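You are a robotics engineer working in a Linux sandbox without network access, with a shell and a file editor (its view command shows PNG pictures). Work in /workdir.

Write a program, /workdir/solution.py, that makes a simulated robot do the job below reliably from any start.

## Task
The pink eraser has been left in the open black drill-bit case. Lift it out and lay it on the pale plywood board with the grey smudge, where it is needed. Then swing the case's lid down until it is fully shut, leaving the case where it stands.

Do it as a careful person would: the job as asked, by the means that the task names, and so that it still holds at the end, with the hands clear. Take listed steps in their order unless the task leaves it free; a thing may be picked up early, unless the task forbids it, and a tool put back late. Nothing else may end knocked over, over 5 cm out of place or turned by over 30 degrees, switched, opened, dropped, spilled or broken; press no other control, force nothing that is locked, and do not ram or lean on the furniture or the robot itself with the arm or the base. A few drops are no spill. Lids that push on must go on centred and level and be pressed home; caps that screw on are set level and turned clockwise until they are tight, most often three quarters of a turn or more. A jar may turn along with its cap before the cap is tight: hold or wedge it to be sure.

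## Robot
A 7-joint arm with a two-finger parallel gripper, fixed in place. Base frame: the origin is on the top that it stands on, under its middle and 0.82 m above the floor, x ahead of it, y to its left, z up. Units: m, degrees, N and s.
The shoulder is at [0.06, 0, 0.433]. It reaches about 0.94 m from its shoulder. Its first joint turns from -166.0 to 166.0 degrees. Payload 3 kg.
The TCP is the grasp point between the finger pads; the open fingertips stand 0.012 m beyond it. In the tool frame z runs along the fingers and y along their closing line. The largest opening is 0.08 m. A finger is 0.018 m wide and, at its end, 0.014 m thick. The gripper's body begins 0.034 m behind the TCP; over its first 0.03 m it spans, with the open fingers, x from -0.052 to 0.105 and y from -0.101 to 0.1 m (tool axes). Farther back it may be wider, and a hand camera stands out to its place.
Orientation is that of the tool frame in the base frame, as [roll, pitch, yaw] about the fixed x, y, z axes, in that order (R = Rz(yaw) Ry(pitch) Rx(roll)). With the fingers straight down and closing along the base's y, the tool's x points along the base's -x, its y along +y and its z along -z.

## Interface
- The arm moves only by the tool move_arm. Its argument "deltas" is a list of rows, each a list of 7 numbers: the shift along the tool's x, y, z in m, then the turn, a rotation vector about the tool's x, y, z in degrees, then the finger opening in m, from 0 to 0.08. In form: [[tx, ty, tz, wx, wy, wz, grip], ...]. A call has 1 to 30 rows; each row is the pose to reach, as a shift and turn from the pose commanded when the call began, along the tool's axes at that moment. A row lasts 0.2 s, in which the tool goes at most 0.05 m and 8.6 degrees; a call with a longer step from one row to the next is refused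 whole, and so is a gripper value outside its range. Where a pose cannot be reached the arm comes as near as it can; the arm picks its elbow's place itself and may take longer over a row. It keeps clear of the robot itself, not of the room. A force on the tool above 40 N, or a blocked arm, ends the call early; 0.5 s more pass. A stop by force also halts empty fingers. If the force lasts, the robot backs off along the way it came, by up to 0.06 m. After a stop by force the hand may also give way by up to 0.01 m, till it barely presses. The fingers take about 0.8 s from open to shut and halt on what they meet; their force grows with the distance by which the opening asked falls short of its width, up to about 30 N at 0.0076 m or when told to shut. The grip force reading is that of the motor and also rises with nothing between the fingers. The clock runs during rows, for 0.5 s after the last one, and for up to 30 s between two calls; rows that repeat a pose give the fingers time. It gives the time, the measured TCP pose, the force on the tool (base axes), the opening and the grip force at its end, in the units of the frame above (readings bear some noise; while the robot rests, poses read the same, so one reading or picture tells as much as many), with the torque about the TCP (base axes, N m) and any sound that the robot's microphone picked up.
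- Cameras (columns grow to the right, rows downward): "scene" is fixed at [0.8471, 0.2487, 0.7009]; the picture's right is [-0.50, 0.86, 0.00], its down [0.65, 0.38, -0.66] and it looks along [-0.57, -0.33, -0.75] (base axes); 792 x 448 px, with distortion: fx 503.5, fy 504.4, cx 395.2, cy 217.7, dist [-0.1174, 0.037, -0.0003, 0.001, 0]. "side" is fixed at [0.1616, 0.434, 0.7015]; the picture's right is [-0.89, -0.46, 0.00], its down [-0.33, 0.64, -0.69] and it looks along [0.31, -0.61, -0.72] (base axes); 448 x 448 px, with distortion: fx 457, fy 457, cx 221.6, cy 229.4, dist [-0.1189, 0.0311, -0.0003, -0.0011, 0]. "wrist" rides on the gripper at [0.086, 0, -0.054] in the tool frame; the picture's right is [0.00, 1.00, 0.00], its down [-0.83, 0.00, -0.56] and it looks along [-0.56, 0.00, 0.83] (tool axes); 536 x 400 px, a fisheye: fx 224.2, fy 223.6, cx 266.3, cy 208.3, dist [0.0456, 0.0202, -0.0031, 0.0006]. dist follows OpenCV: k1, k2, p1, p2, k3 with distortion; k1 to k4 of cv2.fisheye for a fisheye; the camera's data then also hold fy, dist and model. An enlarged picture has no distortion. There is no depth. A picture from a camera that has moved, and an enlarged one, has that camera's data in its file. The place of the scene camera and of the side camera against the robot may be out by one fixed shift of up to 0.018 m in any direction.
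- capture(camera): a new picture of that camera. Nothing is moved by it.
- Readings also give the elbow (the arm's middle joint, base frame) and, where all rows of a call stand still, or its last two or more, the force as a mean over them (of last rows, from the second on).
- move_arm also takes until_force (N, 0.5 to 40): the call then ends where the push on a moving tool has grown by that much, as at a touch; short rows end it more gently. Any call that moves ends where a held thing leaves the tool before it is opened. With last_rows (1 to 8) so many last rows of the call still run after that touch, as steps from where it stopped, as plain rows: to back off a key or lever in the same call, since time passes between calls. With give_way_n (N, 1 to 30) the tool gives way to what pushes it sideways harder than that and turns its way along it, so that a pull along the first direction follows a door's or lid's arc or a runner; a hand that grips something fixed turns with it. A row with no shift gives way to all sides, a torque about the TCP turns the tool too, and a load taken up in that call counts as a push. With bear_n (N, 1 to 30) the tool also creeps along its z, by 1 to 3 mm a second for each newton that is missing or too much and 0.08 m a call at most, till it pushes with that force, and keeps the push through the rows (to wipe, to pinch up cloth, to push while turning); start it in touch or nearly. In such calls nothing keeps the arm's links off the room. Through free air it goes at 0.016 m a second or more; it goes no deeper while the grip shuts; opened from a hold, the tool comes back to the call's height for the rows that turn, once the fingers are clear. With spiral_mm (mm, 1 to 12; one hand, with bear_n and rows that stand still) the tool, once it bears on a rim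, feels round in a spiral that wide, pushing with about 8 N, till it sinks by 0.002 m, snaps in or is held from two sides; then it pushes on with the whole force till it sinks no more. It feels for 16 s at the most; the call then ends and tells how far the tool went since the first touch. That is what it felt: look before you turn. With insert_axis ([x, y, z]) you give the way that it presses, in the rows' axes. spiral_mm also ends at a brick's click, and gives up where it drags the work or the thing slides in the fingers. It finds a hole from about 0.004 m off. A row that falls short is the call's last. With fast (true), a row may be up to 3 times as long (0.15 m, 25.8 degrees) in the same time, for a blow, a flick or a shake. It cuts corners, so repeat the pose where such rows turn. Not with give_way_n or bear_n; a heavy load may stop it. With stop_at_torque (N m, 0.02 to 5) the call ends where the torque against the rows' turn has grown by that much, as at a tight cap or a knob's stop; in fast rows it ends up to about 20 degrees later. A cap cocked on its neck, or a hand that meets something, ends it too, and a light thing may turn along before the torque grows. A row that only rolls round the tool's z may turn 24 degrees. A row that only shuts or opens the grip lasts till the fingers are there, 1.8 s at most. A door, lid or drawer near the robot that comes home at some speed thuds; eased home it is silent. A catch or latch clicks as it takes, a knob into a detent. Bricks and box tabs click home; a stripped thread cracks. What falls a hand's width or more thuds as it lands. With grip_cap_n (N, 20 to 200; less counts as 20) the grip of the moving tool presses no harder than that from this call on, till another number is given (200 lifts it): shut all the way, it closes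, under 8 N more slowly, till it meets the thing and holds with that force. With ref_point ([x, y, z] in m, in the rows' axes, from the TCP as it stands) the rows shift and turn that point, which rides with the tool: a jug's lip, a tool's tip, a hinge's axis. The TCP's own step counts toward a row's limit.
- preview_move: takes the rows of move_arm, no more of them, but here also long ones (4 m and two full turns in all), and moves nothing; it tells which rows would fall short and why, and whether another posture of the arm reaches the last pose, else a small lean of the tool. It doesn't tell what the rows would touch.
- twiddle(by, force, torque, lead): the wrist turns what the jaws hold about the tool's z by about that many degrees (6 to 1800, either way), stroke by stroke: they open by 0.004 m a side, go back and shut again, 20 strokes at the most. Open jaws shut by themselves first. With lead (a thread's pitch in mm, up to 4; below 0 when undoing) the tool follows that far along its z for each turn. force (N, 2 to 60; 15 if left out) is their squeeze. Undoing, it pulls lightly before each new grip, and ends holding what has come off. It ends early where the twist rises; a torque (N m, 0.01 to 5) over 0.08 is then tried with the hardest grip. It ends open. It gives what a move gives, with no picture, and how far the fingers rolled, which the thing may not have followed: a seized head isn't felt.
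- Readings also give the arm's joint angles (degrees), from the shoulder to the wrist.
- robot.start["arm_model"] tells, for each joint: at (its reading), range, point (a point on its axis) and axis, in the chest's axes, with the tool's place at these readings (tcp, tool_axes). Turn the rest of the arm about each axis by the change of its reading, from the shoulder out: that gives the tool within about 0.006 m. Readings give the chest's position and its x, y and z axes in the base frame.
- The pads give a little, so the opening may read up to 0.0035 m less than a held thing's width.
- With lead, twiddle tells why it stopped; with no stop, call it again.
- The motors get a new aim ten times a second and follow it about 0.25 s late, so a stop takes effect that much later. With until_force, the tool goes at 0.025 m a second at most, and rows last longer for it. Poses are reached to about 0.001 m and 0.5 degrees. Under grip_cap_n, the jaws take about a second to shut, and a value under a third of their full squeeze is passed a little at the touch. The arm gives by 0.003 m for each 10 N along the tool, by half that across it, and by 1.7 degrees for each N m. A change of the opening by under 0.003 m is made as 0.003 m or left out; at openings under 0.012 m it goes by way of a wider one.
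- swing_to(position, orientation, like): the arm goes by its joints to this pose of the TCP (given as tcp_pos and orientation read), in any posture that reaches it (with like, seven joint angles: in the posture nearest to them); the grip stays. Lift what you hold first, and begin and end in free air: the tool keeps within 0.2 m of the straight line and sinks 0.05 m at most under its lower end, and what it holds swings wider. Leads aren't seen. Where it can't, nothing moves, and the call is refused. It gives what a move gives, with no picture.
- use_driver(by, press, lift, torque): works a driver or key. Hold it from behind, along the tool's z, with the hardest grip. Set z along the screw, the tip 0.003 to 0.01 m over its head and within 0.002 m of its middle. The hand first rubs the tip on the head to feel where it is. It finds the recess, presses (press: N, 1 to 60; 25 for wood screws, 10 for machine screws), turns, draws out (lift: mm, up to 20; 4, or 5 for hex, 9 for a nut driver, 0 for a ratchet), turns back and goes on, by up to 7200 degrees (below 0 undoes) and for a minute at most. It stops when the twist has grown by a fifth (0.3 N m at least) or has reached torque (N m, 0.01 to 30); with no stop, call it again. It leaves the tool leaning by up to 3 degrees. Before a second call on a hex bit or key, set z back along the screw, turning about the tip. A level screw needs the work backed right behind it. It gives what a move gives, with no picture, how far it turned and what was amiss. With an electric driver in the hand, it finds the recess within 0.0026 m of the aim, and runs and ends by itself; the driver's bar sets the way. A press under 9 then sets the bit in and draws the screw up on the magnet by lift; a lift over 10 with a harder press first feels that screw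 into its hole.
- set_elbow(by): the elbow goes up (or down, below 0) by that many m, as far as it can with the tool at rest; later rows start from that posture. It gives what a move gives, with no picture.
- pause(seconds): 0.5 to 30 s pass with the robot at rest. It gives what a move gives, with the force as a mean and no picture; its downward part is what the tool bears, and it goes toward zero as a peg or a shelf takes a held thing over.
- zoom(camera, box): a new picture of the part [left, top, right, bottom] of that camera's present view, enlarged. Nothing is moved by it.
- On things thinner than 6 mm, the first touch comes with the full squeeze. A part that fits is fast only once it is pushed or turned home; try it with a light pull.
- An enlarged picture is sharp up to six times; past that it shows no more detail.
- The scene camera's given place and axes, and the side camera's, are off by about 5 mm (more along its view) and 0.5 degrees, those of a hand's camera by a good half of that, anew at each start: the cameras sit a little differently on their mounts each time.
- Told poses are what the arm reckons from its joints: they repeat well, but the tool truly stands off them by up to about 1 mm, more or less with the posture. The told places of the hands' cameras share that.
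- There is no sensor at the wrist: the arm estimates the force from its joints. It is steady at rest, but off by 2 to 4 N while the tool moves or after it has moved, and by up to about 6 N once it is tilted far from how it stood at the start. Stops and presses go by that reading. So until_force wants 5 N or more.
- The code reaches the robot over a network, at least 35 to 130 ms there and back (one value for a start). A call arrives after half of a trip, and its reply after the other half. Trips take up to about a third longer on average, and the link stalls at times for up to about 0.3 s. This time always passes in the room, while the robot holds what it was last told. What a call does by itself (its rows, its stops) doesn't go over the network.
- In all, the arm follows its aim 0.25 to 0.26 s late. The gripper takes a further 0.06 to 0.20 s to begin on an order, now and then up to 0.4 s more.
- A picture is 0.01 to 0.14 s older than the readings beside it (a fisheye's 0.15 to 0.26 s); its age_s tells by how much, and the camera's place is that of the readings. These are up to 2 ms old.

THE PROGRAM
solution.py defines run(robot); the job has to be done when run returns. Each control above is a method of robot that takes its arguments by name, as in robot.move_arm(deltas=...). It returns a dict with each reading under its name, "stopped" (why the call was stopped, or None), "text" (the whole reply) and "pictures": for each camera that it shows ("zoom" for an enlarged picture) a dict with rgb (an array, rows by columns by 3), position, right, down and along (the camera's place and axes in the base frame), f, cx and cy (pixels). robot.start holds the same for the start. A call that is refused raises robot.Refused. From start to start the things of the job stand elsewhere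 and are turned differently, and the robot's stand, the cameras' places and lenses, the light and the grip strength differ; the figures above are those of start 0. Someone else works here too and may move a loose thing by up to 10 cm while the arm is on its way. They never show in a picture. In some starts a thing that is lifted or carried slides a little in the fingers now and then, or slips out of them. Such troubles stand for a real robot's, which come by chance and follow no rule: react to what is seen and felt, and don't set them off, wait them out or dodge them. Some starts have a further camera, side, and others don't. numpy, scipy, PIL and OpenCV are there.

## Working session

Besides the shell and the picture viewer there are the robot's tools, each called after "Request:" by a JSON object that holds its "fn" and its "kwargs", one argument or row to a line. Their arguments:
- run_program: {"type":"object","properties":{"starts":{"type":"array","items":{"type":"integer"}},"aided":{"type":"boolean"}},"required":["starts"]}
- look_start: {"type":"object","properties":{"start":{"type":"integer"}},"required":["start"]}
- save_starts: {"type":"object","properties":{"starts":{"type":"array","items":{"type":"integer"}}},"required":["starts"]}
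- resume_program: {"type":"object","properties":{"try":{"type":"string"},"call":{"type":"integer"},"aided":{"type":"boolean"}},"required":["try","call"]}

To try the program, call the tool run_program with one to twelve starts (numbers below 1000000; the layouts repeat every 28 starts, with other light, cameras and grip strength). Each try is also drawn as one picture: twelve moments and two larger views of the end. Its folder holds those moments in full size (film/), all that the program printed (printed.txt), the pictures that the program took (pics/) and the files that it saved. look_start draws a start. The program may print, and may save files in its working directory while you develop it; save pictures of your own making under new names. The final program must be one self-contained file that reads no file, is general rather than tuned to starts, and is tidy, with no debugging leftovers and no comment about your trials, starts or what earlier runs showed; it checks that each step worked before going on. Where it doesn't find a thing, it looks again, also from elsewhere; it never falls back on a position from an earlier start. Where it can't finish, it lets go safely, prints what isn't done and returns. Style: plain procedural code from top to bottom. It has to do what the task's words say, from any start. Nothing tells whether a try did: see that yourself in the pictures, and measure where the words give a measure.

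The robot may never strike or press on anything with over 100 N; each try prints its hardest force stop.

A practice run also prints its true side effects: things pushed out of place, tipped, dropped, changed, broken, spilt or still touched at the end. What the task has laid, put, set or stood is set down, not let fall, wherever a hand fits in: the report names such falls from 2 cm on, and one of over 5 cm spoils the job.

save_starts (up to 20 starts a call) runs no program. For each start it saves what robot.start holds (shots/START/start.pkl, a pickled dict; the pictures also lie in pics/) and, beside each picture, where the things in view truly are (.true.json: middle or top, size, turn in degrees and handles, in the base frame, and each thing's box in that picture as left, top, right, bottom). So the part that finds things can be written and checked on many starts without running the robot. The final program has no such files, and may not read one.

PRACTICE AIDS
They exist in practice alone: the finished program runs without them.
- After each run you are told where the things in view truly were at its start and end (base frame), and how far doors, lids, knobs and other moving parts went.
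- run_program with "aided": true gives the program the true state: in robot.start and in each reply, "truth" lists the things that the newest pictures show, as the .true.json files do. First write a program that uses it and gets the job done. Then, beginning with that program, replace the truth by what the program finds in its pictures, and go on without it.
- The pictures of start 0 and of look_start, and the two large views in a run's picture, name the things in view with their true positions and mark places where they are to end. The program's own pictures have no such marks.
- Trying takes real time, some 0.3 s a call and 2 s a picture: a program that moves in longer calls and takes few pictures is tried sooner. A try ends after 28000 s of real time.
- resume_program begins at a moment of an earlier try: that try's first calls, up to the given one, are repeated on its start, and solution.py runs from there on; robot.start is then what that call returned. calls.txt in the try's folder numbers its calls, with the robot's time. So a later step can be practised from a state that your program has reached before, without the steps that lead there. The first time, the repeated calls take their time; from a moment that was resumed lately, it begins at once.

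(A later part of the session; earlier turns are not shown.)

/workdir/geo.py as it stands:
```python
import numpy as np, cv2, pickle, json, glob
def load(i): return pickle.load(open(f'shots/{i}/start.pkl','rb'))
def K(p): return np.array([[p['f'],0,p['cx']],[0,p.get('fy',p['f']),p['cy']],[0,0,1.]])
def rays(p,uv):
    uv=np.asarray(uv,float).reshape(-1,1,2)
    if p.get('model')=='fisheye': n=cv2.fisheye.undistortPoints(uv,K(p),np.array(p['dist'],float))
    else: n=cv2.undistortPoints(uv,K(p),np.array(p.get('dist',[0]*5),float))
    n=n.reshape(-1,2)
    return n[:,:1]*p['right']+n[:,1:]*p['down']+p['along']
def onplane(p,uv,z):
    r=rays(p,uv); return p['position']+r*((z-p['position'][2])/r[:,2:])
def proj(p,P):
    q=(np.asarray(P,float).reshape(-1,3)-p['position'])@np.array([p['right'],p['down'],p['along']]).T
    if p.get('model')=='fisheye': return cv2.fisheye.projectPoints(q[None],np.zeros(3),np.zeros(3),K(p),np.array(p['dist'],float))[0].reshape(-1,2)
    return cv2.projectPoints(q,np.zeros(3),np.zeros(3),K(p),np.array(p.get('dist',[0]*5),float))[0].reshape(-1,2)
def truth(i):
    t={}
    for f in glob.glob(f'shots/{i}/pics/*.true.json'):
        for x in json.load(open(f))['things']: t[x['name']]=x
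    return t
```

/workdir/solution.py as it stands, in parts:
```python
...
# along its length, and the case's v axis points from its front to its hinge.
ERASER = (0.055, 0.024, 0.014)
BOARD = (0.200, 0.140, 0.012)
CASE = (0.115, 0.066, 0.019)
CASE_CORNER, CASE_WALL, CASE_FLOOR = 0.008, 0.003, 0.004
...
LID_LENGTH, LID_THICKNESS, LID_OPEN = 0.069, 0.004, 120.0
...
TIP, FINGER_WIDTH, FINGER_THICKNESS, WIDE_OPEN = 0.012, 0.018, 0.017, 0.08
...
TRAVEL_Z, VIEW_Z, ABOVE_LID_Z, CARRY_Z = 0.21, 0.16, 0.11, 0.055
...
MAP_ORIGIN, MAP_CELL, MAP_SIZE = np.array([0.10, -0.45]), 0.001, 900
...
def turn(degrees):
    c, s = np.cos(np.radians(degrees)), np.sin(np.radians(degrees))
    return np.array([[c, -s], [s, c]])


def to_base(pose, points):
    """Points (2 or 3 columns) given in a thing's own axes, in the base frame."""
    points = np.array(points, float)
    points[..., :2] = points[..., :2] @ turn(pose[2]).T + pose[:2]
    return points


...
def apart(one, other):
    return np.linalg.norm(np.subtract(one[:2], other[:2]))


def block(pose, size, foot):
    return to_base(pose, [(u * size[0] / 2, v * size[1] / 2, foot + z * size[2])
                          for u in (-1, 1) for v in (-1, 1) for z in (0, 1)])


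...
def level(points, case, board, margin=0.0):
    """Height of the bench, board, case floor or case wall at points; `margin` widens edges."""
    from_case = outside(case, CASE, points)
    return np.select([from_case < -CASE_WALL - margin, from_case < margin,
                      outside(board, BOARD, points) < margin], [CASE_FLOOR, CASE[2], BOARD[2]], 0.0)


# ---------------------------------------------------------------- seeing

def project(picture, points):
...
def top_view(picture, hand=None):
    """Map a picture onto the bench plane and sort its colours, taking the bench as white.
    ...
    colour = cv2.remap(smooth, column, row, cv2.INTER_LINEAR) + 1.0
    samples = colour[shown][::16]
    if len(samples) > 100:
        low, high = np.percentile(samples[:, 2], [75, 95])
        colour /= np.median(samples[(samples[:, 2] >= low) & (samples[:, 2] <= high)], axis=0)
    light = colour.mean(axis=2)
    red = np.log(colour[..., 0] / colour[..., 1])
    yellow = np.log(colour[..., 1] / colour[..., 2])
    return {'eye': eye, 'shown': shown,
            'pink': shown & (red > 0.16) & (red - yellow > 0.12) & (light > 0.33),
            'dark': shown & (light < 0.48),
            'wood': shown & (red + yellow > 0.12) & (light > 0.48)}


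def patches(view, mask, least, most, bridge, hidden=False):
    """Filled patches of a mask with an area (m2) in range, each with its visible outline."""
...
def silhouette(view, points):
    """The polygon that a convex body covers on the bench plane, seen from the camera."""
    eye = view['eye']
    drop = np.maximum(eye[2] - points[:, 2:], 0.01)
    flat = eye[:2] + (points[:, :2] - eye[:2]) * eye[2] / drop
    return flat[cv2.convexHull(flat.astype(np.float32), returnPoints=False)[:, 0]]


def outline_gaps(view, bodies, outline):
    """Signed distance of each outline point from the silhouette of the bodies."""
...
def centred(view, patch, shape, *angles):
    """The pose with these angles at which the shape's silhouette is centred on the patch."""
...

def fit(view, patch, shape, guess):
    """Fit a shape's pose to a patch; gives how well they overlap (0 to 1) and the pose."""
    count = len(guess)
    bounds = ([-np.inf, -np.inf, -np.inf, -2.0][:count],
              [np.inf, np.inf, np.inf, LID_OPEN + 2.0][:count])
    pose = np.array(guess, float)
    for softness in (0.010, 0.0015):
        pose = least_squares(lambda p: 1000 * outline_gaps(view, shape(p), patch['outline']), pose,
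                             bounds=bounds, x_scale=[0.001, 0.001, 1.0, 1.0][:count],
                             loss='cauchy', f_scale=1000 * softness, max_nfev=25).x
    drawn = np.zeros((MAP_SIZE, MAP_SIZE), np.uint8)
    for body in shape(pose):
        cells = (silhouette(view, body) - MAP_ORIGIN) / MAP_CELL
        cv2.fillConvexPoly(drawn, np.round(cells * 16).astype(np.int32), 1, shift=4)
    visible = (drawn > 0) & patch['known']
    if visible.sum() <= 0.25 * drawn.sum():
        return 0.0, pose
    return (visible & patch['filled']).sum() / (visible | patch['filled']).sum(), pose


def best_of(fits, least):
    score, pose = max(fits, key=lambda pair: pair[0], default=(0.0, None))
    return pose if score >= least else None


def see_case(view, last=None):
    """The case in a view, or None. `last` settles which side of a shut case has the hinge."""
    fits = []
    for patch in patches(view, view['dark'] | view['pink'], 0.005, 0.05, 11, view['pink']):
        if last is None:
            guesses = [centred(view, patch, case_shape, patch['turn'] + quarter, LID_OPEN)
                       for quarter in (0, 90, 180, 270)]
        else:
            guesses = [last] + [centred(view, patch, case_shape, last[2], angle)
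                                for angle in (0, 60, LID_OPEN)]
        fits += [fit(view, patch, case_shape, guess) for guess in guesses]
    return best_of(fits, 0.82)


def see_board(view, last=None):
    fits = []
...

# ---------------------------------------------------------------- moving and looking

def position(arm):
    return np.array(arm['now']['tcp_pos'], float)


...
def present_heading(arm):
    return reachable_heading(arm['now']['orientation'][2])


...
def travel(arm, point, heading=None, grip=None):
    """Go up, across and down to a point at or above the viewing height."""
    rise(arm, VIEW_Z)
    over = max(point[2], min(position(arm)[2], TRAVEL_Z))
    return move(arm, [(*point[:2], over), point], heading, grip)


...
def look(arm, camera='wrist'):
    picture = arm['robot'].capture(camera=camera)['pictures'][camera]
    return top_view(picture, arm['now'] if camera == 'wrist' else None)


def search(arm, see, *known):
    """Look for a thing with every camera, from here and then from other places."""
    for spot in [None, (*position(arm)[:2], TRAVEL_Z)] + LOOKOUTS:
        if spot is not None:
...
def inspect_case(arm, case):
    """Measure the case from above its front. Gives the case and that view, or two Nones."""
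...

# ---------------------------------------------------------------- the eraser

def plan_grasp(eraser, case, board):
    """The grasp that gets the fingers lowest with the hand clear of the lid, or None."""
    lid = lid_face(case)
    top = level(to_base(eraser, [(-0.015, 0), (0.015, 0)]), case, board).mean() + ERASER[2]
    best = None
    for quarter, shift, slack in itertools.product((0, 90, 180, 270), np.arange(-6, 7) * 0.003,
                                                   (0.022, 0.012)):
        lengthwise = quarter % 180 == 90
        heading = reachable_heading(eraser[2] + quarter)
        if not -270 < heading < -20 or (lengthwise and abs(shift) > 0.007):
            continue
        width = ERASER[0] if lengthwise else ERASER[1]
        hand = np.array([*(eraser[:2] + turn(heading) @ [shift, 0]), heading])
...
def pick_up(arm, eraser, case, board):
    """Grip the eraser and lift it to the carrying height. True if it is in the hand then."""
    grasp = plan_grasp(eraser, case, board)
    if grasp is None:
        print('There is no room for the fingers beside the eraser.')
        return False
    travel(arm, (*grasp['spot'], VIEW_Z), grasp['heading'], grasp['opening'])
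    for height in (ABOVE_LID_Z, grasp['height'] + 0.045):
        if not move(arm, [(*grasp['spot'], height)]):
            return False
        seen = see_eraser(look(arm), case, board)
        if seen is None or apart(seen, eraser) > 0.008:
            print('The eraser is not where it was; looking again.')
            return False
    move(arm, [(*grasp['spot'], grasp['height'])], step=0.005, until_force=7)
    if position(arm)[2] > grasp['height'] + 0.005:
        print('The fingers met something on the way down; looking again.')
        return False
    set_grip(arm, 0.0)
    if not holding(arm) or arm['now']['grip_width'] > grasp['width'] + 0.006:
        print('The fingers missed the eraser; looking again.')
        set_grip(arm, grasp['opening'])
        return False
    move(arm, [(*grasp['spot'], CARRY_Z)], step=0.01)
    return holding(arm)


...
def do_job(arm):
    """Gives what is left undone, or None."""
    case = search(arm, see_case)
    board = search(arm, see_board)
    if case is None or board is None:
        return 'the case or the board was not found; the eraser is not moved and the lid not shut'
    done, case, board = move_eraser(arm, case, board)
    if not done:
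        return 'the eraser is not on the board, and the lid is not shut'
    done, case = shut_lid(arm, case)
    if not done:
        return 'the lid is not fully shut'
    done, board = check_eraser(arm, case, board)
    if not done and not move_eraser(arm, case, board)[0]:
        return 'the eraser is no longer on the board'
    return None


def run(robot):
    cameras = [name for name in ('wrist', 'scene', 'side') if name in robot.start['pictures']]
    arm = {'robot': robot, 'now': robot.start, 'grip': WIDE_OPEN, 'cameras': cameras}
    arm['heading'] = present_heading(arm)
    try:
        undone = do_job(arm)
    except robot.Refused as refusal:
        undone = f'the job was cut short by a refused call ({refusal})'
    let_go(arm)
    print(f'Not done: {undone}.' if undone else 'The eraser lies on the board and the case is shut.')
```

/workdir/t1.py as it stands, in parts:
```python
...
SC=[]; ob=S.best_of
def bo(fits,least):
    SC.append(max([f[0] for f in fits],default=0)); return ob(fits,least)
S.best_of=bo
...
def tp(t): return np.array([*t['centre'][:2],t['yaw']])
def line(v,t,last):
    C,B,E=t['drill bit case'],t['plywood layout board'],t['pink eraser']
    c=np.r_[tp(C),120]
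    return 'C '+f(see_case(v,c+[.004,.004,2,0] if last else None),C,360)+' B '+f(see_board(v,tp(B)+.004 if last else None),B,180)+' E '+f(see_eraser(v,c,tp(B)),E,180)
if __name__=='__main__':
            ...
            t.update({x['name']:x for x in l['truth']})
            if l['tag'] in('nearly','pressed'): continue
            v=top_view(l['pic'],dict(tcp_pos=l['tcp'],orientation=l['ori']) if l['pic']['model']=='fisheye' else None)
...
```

```bash
cd /workdir; python3 - <<'E'
s=open('solution.py').read()
def rep(a,b,n=1):
    global s
    assert s.count(a)==n,(a,s.count(a))
    s=s.replace(a,b)
rep("""    return {'eye': eye, 'shown': shown,
""","""    return {'eye': eye, 'shown': shown, 'light': light,
""")
a=s.index('def fit('); b=s.index('# ---------------------------------------------------------------- moving')
s=s[:a]+'''def fit(view, patch, shape, guess):
    """Fit a shape to a patch. Gives their overlap and the share in view (0 to 1), and the pose."""
    count = len(guess)
    bounds = ([-np.inf, -np.inf, -np.inf, -2.0][:count],
              [np.inf, np.inf, np.inf, LID_OPEN + 2.0][:count])
    pose = np.array(guess, float)
    for softness in (0.010, 0.0015):
        pose = least_squares(lambda p: 1000 * outline_gaps(view, shape(p), patch['outline']), pose,
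                             bounds=bounds, x_scale=[0.001, 0.001, 1.0, 1.0][:count],
                             loss='cauchy', f_scale=1000 * softness, max_nfev=25).x
    drawn = np.zeros((MAP_SIZE, MAP_SIZE), np.uint8)
    whole = 0.0
    for body in shape(pose):
        cells = (silhouette(view, body) - MAP_ORIGIN) / MAP_CELL
        cv2.fillConvexPoly(drawn, np.round(cells * 16).astype(np.int32), 1, shift=4)
        whole = max(whole, cv2.contourArea(cells.astype(np.float32)), drawn.sum())
    visible = (drawn > 0) & patch['known']
    overlap = (visible & patch['filled']).sum() / (visible | patch['filled']).sum()
    return overlap, visible.sum() / whole, pose


def best_of(fits, least, last=None):
    """The best fit's pose, or None. A thing half out of view counts only near its last place."""
    fair = [(overlap + 0.1 * share, pose) for overlap, share, pose in fits if overlap >= least
            and (share > 0.75 or (share > 0.4 and last is not None and apart(pose, last) < 0.12))]
    return max(fair, key=lambda pair: pair[0])[1] if fair else None


def see_case(view, last=None):
    """The case in a view, or None. `last` settles which side of a shut case has the hinge."""
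    fits = []
    for patch in patches(view, view['dark'] | view['pink'], 0.005, 0.05, 11, view['pink']):
        if last is None:
            guesses = [centred(view, patch, case_shape, patch['turn'] + quarter, LID_OPEN)
                       for quarter in (0, 90, 180, 270)]
        else:
            guesses = [last] + [centred(view, patch, case_shape, last[2], angle)
                                for angle in (0, 60, LID_OPEN)]
        fits += [fit(view, patch, case_shape, guess) for guess in guesses]
    return best_of(fits, 0.82)


def see_board(view, last=None):
    fits = []
    for patch in patches(view, view['wood'], 0.007, 0.04, 5):
        guesses = [centred(view, patch, board_shape, patch['turn'] + quarter) for quarter in (0, 90)]
        if last is not None:
            guesses.append(last)
        fits += [fit(view, patch, board_shape, guess) for guess in guesses]
    return best_of(fits, 0.85, last)


def see_eraser(view, case, board, last=None):
    """The eraser, found by its bright upper face, on whatever lies under it, or None."""
    fits = []
    for whole in patches(view, view['pink'], 0.0004, 0.005, 3):
        bright = view['light'] > 0.75 * np.percentile(view['light'][whole['filled']], 75)
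        for patch in patches(view, whole['filled'] & bright, 0.0003, 0.005, 3):
            for width, height in (ERASER[1:], ERASER[:0:-1]):
                pose = [*patch['middle'], patch['turn']]
                top = CASE_FLOOR + height
                for _ in range(2):
                    def shape(pose, top=top):
                        return [block(pose, (ERASER[0], width, 0.0), top)]
                    result = fit(view, patch, shape, centred(view, patch, shape, pose[2]))
                    pose = result[2]
                    top = eraser_foot(pose, case, board) + height
                fits.append(result)
    return best_of(fits, 0.6, last)


'''+s[b:]
rep('''# ---------------------------------------------------------------- seeing
''','''def eraser_foot(eraser, case, board):
    """About how high the middle of the eraser's underside lies."""
    under = level(to_base(eraser, [(u, 0) for u in np.linspace(-0.021, 0.021, 22)]), case, board)
    return (under[:11].max() + under[11:].max()) / 2


# ---------------------------------------------------------------- seeing
''')
rep("    top = level(to_base(eraser, [(-0.015, 0), (0.015, 0)]), case, board).mean() + ERASER[2]\n","    top = eraser_foot(eraser, case, board) + ERASER[2]\n")
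rep("seen = see_eraser(look(arm), case, board)\n        if seen is None or apart","seen = see_eraser(look(arm), case, board, eraser)\n        if seen is None or apart")
rep('''    picture = arm['robot'].capture(camera=camera)['pictures'][camera]
    return top_view(picture, arm['now'] if camera == 'wrist' else None)
''','''    picture = arm['robot'].capture(camera=camera)['pictures'][camera]
    if camera != 'wrist':
        return top_view(picture)
    error = np.append(turn(present_heading(arm)) @ arm['camera_error'], 0.0)
    hand = {'tcp_pos': position(arm) - error, 'orientation': arm['now']['orientation']}
    return top_view({**picture, 'position': picture['position'] - error}, hand)
''')
rep('''# ---------------------------------------------------------------- the eraser
''','''def calibrate(arm, case):
    """Find how far the wrist camera is off on its mount, from two looks a quarter turn apart.

    A third look makes sure that the case stood still meanwhile. Gives the case, or None.
    """
    case, _ = inspect_case(arm, case)
    for _ in range(3):
        if case is None:
            break
        before, headings = case, [case[2] - 180, case[2] - 90]
        travel(arm, to_base(case, (0.02, 0, VIEW_Z)), headings[0])
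        from_side = see_case(look(arm), case)
        case, _ = inspect_case(arm, case)
        if from_side is not None and case is not None and apart(case, before) < 0.003:
            error = np.linalg.solve(turn(headings[0]) - turn(headings[1]), from_side[:2] - case[:2])
            if np.linalg.norm(error) < 0.02:
                arm['camera_error'] = error
                break
    return case


# ---------------------------------------------------------------- the eraser
''')
rep('''    case = search(arm, see_case)
    board = search(arm, see_board)
''','''    case = calibrate(arm, search(arm, see_case))
    board = search(arm, see_board)
''')
rep("""    arm = {'robot': robot, 'now': robot.start, 'grip': WIDE_OPEN, 'cameras': cameras}
""","""    arm = {'robot': robot, 'now': robot.start, 'grip': WIDE_OPEN, 'cameras': cameras,
           'camera_error': np.zeros(2)}
""")
open('solution.py','w').write(s)
t=open('t1.py').read()
t=t.replace("def bo(fits,least):","def bo(fits,least,last=None):").replace("return ob(fits,least)","return ob(fits,least,last)").replace("see_eraser(v,c,tp(B))","see_eraser(v,c,tp(B),tp(E) if last else None)").replace("('nearly','pressed')","('nearly','pressed','lifted')")
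open('t1.py','w').write(t)
E
python3 t1.py logs runs/006_start{13,15}/log.pkl > v/o1.txt & python3 t1.py logs runs/006_start{4,17}/log.pkl > v/o2.txt; wait; cat v/o1.txt v/o2.txt | cut -c10-
```

```text
13 view C -2 1 0 a113 0.95 B -4 -2 -1 0.94 E -1 -3 1 0.80
13 hover C -none- 0.95 B -none- 0.98 E -1 1 0 0.89
13 over C -none- 0.00 B -2 1 0 0.92 E -none- 0.00
13 laid C 2 -0 -2 a115 0.85 B -0 -1 0 0.97 E -0 -1 -0 0.87
13 lid C -1 -0 0 a115 0.95 B -2 -3 -0 0.96 E -4 -1 -0 0.85
13 end C -1 -2 0 a-2 0.94 B -2 -1 -0 0.96 E -4 -4 1 0.84
13 end C -4 1 1 a-2 0.93 B -6 3 0 0.93 E -7 3 0 0.82
15 view C 0 -8 -0 a122 0.99 B 3 -9 0 0.97 E 0 -14 3 0.79
15 hover C -none- 0.99 B -none- 0.99 E 0 -5 -0 0.89
15 over C -none- 0.00 B -1 -8 -1 0.94 E -none- 0.49
15 laid C -2 -7 -1 a120 0.97 B -0 -9 -0 0.98 E -1 -8 0 0.87
15 lid C 1 -8 0 a122 0.99 B 3 -9 -0 0.96 E -0 -10 -1 0.87
15 end C -1 -10 0 a-2 0.98 B 1 -9 -0 0.96 E -2 -11 -0 0.87
15 end C 7 -3 0 a-2 0.95 B 7 -2 0 1.00 E 7 -3 1 0.86
4/ view C 4 -0 -0 a114 0.95 B -2 -4 -0 0.93 E 1 1 3 0.79
4/ hover C -none- 0.94 B -none- 1.00 E 4 0 1 0.85
4/ over C -none- 0.00 B 1 -1 -0 0.92 E -none- 0.49
4/ laid C 1 -2 -2 a118 0.96 B -1 -6 0 0.97 E 0 -2 -1 0.84
4/ lid C -1 -1 1 a115 0.95 B -4 -4 -0 0.93 E -4 -2 1 0.84
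4/ end C 1 -3 0 a-2 0.94 B -5 -5 -0 0.92 E -5 -2 -1 0.84
4/ end C 5 -0 -2 a-2 0.93 B 3 -1 -0 0.97 E 3 0 -2 0.82
17 view C -1 -0 -0 a122 0.99 B 3 -3 1 0.97 E -1 -3 0 0.85
17 hover C -none- 0.99 B -none- 0.99 E 1 2 -0 0.92
17 over C -none- 0.00 B 2 -2 -0 0.91 E -none- 0.48
17 laid C -6 -1 -1 a121 0.98 B -1 -3 -0 0.98 E -1 -2 0 0.89
17 lid C -1 -1 -1 a122 0.99 B 1 -3 0 0.97 E -1 -5 -0 0.87
17 end C -2 -3 -0 a-2 0.98 B -1 -4 -0 0.97 E -2 -4 -1 0.86
17 end C -2 -17 0 a-2 0.88 B -11 -18 -1 0.88 E -12 -15 3 0.80
```

```bash
cd /workdir; python3 - <<'E'
import pickle
from solution import *
ims=[]
for n in (13,15,4):
  t={}
  for l in pickle.load(open(f'runs/006_start{n}/log.pkl','rb')):
    t.update({x['name']:x for x in l['truth']})
    if l['tag'] in('view','hover','laid','lid'):
        v=top_view(l['pic'],dict(tcp_pos=l['tcp'],orientation=l['ori']))
        e=t['pink eraser'];P=silhouette(v,block(np.array([*e['centre'][:2],e['yaw']]),(.055,.024,0),e['foot_top_z'][1]))
        u,w=((P.mean(0)-MAP_ORIGIN)/MAP_CELL).astype(int); sl=np.s_[w-48:w+48,u-40:u+40]
        im=cv2.resize(np.dstack([np.clip(v['light'][sl]*300,0,255)]*3).astype(np.uint8),None,fx=3,fy=3,interpolation=0)
        pk=v['pink'][sl]; ref=np.percentile(v['light'][sl][pk],75)
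        for m,col in ((pk,(255,0,255)),(pk&(v['light'][sl]>.75*ref),(0,255,0))):
            cv2.drawContours(im,cv2.findContours(cv2.resize(m.astype(np.uint8),None,fx=3,fy=3,interpolation=0),cv2.RETR_LIST,cv2.CHAIN_APPROX_NONE)[0],-1,col,1)
        ims.append(im)
cv2.imwrite('v/a.png',np.vstack([np.hstack(ims[:6]),np.hstack(ims[6:])]))
E
```

```text
(no output)
```

View /workdir/v/a.png

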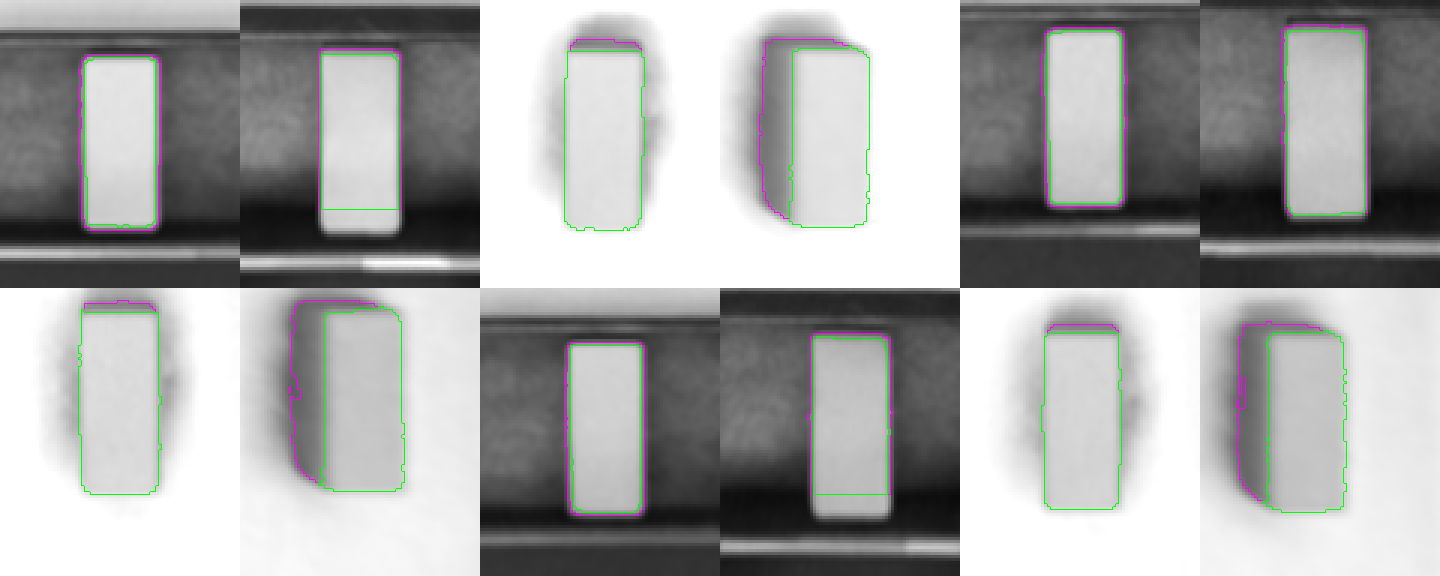

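```bash
cd /workdir; python3 - <<'E'
s=open('solution.py').read()
a="block(pose, (ERASER[0], width, 0.0), top)"
assert a in s
s=s.replace(a,"block(pose, (ERASER[0] - ERASER_EDGE, width - ERASER_EDGE, 0.0), top)")
s=s.replace("ERASER = (0.055, 0.024, 0.014)\n","ERASER, ERASER_EDGE = (0.055, 0.024, 0.014), 0.0025\n")
open('solution.py','w').write(s)
E
python3 t1.py logs runs/006_start{4,13}/log.pkl | sed 's/C.* E /E /' | cut -c10- | tr '\n' ';'
```

```text
4/ view E 1 -1 -1 0.93;4/ hover E 3 -1 0 0.93;4/ over E -none- 0.48;4/ laid E 0 -4 -0 0.94;4/ lid E -5 -3 -0 0.97;4/ end E -4 -4 0 0.94;4/ end E 3 -1 -0 0.96;13 view E -0 -1 -1 0.94;13 hover E -1 -0 0 1.00;13 over E -none- 0.00;13 laid E -0 -2 -0 0.95;13 lid E -4 -3 -0 0.97;13 end E -4 -2 0 0.95;13 end E -6 3 1 0.95;
```

Request:
{"fn": "run_program", "kwargs": {
  "starts": [15,17,25]
}}

```text
start 15: the program ran to its end; ended at 51 s after 35 calls; force stops 0; side effects: none; picture: runs/007_start15/film.png
truly, at the start (base frame, m): pink eraser middle [0.35, 0.05, 0.011], turned 90.0 degrees; plywood layout board middle [0.55, 0.08, 0.006], turned 90.0 degrees; bit case lid middle [0.35, 0.102, 0.049], turned to 120.2 degrees (shut 0.0, open 120.0); drill bit case middle [0.35, 0.05, 0.01], turned 0.0 degrees; tall pine block middle [0.406, 0.319, 0.076], turned 90.0 degrees; tall pine block middle [0.406, 0.358, 0.076], turned 90.0 degrees; tall pine block middle [0.367, 0.396, 0.076], turned 90.0 degrees; medium pine block middle [0.446, 0.319, 0.051], turned 90.0 degrees; tall pine block middle [0.327, 0.357, 0.076], turned 90.0 degrees; medium pine block middle [0.367, 0.319, 0.051], turned 90.0 degrees; medium pine block middle [0.486, 0.319, 0.051], turned 90.0 degrees; tall pine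 block middle [0.526, 0.358, 0.076], turned 90.0 degrees; tall pine block middle [0.287, 0.319, 0.076], turned 90.0 degrees; medium pine block middle [0.486, 0.396, 0.051], turned 90.0 degrees; short pine block middle [0.446, 0.357, 0.025], turned 90.0 degrees; short pine block middle [0.367, 0.358, 0.025], turned 90.0 degrees
truly, at the end (base frame, m): pink eraser middle [0.556, 0.084, 0.019], turned 90.0 degrees; plywood layout board middle [0.55, 0.08, 0.006], turned 90.0 degrees; bit case lid middle [0.351, 0.047, 0.022], turned to -0.0 degrees (shut 0.0, open 120.0); drill bit case middle [0.351, 0.049, 0.01], turned 0.0 degrees; tall pine block middle [0.406, 0.319, 0.076], turned 90.0 degrees; tall pine block middle [0.287, 0.319, 0.076], turned 90.0 degrees; medium pine block middle [0.367, 0.319, 0.051], turned 90.0 degrees; short pine block middle [0.327, 0.319, 0.025], turned 90.0 degrees; medium pine block middle [0.446, 0.319, 0.051], turned 90.0 degrees; medium pine block middle [0.247, 0.319, 0.051], turned 90.0 degrees; tall pine block middle [0.327, 0.357, 0.076], turned 90.0 degrees; medium pine block middle [0.486, 0.319, 0.051], turned 90.0 degrees; tall pine block middle [0.406, 0.358, 0.076], turned 90.0 degrees; medium pine block middle [0.207, 0.319, 0.051], turned 90.0 degrees; medium pine block middle [0.287, 0.358, 0.051], turned 90.0 degrees; medium pine block middle [0.247, 0.357, 0.051], turned 90.0 degrees
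truly, parts that move: bit case lid turns from 0 (shut) to 120 (open) degrees: 120.2 at the start, -0 to 120.2 on the way, -0 at the end
The eraser lies on the board and the case is shut.

start 17: the program ran to its end; ended at 50 s after 35 calls; force stops 0; side effects: none; picture: runs/007_start17/film.png
truly, at the start (base frame, m): pink eraser middle [0.45, 0.05, 0.011], turned 90.0 degrees; plywood layout board middle [0.65, 0.08, 0.006], turned 90.0 degrees; bit case lid middle [0.45, 0.102, 0.049], turned to 120.2 degrees (shut 0.0, open 120.0); drill bit case middle [0.45, 0.05, 0.01], turned 0.0 degrees; tall pine block middle [0.506, 0.319, 0.076], turned 90.0 degrees; medium pine block middle [0.546, 0.319, 0.051], turned 90.0 degrees; medium pine block middle [0.586, 0.319, 0.051], turned 90.0 degrees; medium pine block middle [0.467, 0.319, 0.051], turned 90.0 degrees; tall pine block middle [0.506, 0.358, 0.076], turned 90.0 degrees; tall pine block middle [0.626, 0.358, 0.076], turned 90.0 degrees; medium pine block middle [0.666, 0.319, 0.051], turned 90.0 degrees; tall pine block middle [0.387, 0.319, 0.076], turned 90.0 degrees; tall pine block middle [0.705, 0.319, 0.076], turned 90.0 degrees; short pine block middle [0.626, 0.319, 0.025], turned 90.0 degrees; tall pine block middle [0.427, 0.358, 0.076], turned 90.0 degrees; tall pine block middle [0.666, 0.358, 0.076], turned 90.0 degrees
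truly, at the end (base frame, m): pink eraser middle [0.651, 0.083, 0.019], turned 91.0 degrees; plywood layout board middle [0.651, 0.08, 0.006], turned 90.0 degrees; bit case lid middle [0.449, 0.046, 0.022], turned to -0.0 degrees (shut 0.0, open 120.0); drill bit case middle [0.449, 0.048, 0.01], turned 0.0 degrees; tall pine block middle [0.506, 0.319, 0.076], turned 90.0 degrees; tall pine block middle [0.387, 0.319, 0.076], turned 90.0 degrees; medium pine block middle [0.467, 0.319, 0.051], turned 90.0 degrees; short pine block middle [0.427, 0.319, 0.025], turned 90.0 degrees; medium pine block middle [0.546, 0.319, 0.051], turned 90.0 degrees; medium pine block middle [0.347, 0.319, 0.051], turned 90.0 degrees; tall pine block middle [0.427, 0.358, 0.076], turned 90.0 degrees; medium pine block middle [0.586, 0.319, 0.051], turned 90.0 degrees; tall pine block middle [0.506, 0.358, 0.076], turned 90.0 degrees; medium pine block middle [0.307, 0.319, 0.051], turned 90.0 degrees; medium pine block middle [0.347, 0.358, 0.051], turned 90.0 degrees; medium pine block middle [0.268, 0.319, 0.051], turned 90.0 degrees
truly, parts that move: bit case lid turns from 0 (shut) to 120 (open) degrees: 120.2 at the start, -0 to 120.4 on the way, -0 at the end
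The eraser lies on the board and the case is shut.

start 25: the program ran to its end; ended at 48 s after 35 calls; force stops 0; side effects: none; picture: runs/007_start25/film.png
truly, at the start (base frame, m): pink eraser middle [0.3, 0.0, 0.011], turned 90.0 degrees; plywood layout board middle [0.5, 0.03, 0.006], turned 90.0 degrees; bit case lid middle [0.3, 0.052, 0.049], turned to 120.2 degrees (shut 0.0, open 120.0); drill bit case middle [0.3, 0.0, 0.01], turned 0.0 degrees; tall pine block middle [0.356, 0.308, 0.076], turned 90.0 degrees; tall pine block middle [0.317, 0.346, 0.076], turned 90.0 degrees; tall pine block middle [0.356, 0.269, 0.076], turned 90.0 degrees; tall pine block middle [0.277, 0.307, 0.076], turned 90.0 degrees; medium pine block middle [0.317, 0.269, 0.051], turned 90.0 degrees; tall pine block middle [0.237, 0.269, 0.076], turned 90.0 degrees; medium pine block middle [0.396, 0.269, 0.051], turned 90.0 degrees; medium pine block middle [0.436, 0.346, 0.051], turned 90.0 degrees; tall pine block middle [0.476, 0.308, 0.076], turned 90.0 degrees; short pine block middle [0.317, 0.308, 0.025], turned 90.0 degrees; short pine block middle [0.356, 0.346, 0.025], turned 90.0 degrees; medium pine block middle [0.237, 0.308, 0.051], turned 90.0 degrees
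truly, at the end (base frame, m): pink eraser middle [0.501, 0.037, 0.019], turned 90.0 degrees; plywood layout board middle [0.5, 0.03, 0.006], turned 90.0 degrees; bit case lid middle [0.301, -0.003, 0.022], turned to -0.0 degrees (shut 0.0, open 120.0); drill bit case middle [0.301, -0.001, 0.01], turned 0.0 degrees; tall pine block middle [0.356, 0.269, 0.076], turned 90.0 degrees; tall pine block middle [0.237, 0.269, 0.076], turned 90.0 degrees; medium pine block middle [0.317, 0.269, 0.051], turned 90.0 degrees; short pine block middle [0.277, 0.269, 0.025], turned 90.0 degrees; medium pine block middle [0.396, 0.269, 0.051], turned 90.0 degrees; medium pine block middle [0.197, 0.269, 0.051], turned 90.0 degrees; tall pine block middle [0.277, 0.307, 0.076], turned 90.0 degrees; medium pine block middle [0.436, 0.269, 0.051], turned 90.0 degrees; tall pine block middle [0.356, 0.308, 0.076], turned 90.0 degrees; medium pine block middle [0.157, 0.269, 0.051], turned 90.0 degrees; medium pine block middle [0.197, 0.307, 0.051], turned 90.0 degrees; medium pine block middle [0.118, 0.269, 0.051], turned 90.0 degrees
truly, parts that move: bit case lid turns from 0 (shut) to 120 (open) degrees: 120.2 at the start, -0 to 120.2 on the way, -0 at the end
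The eraser lies on the board and the case is shut.
```

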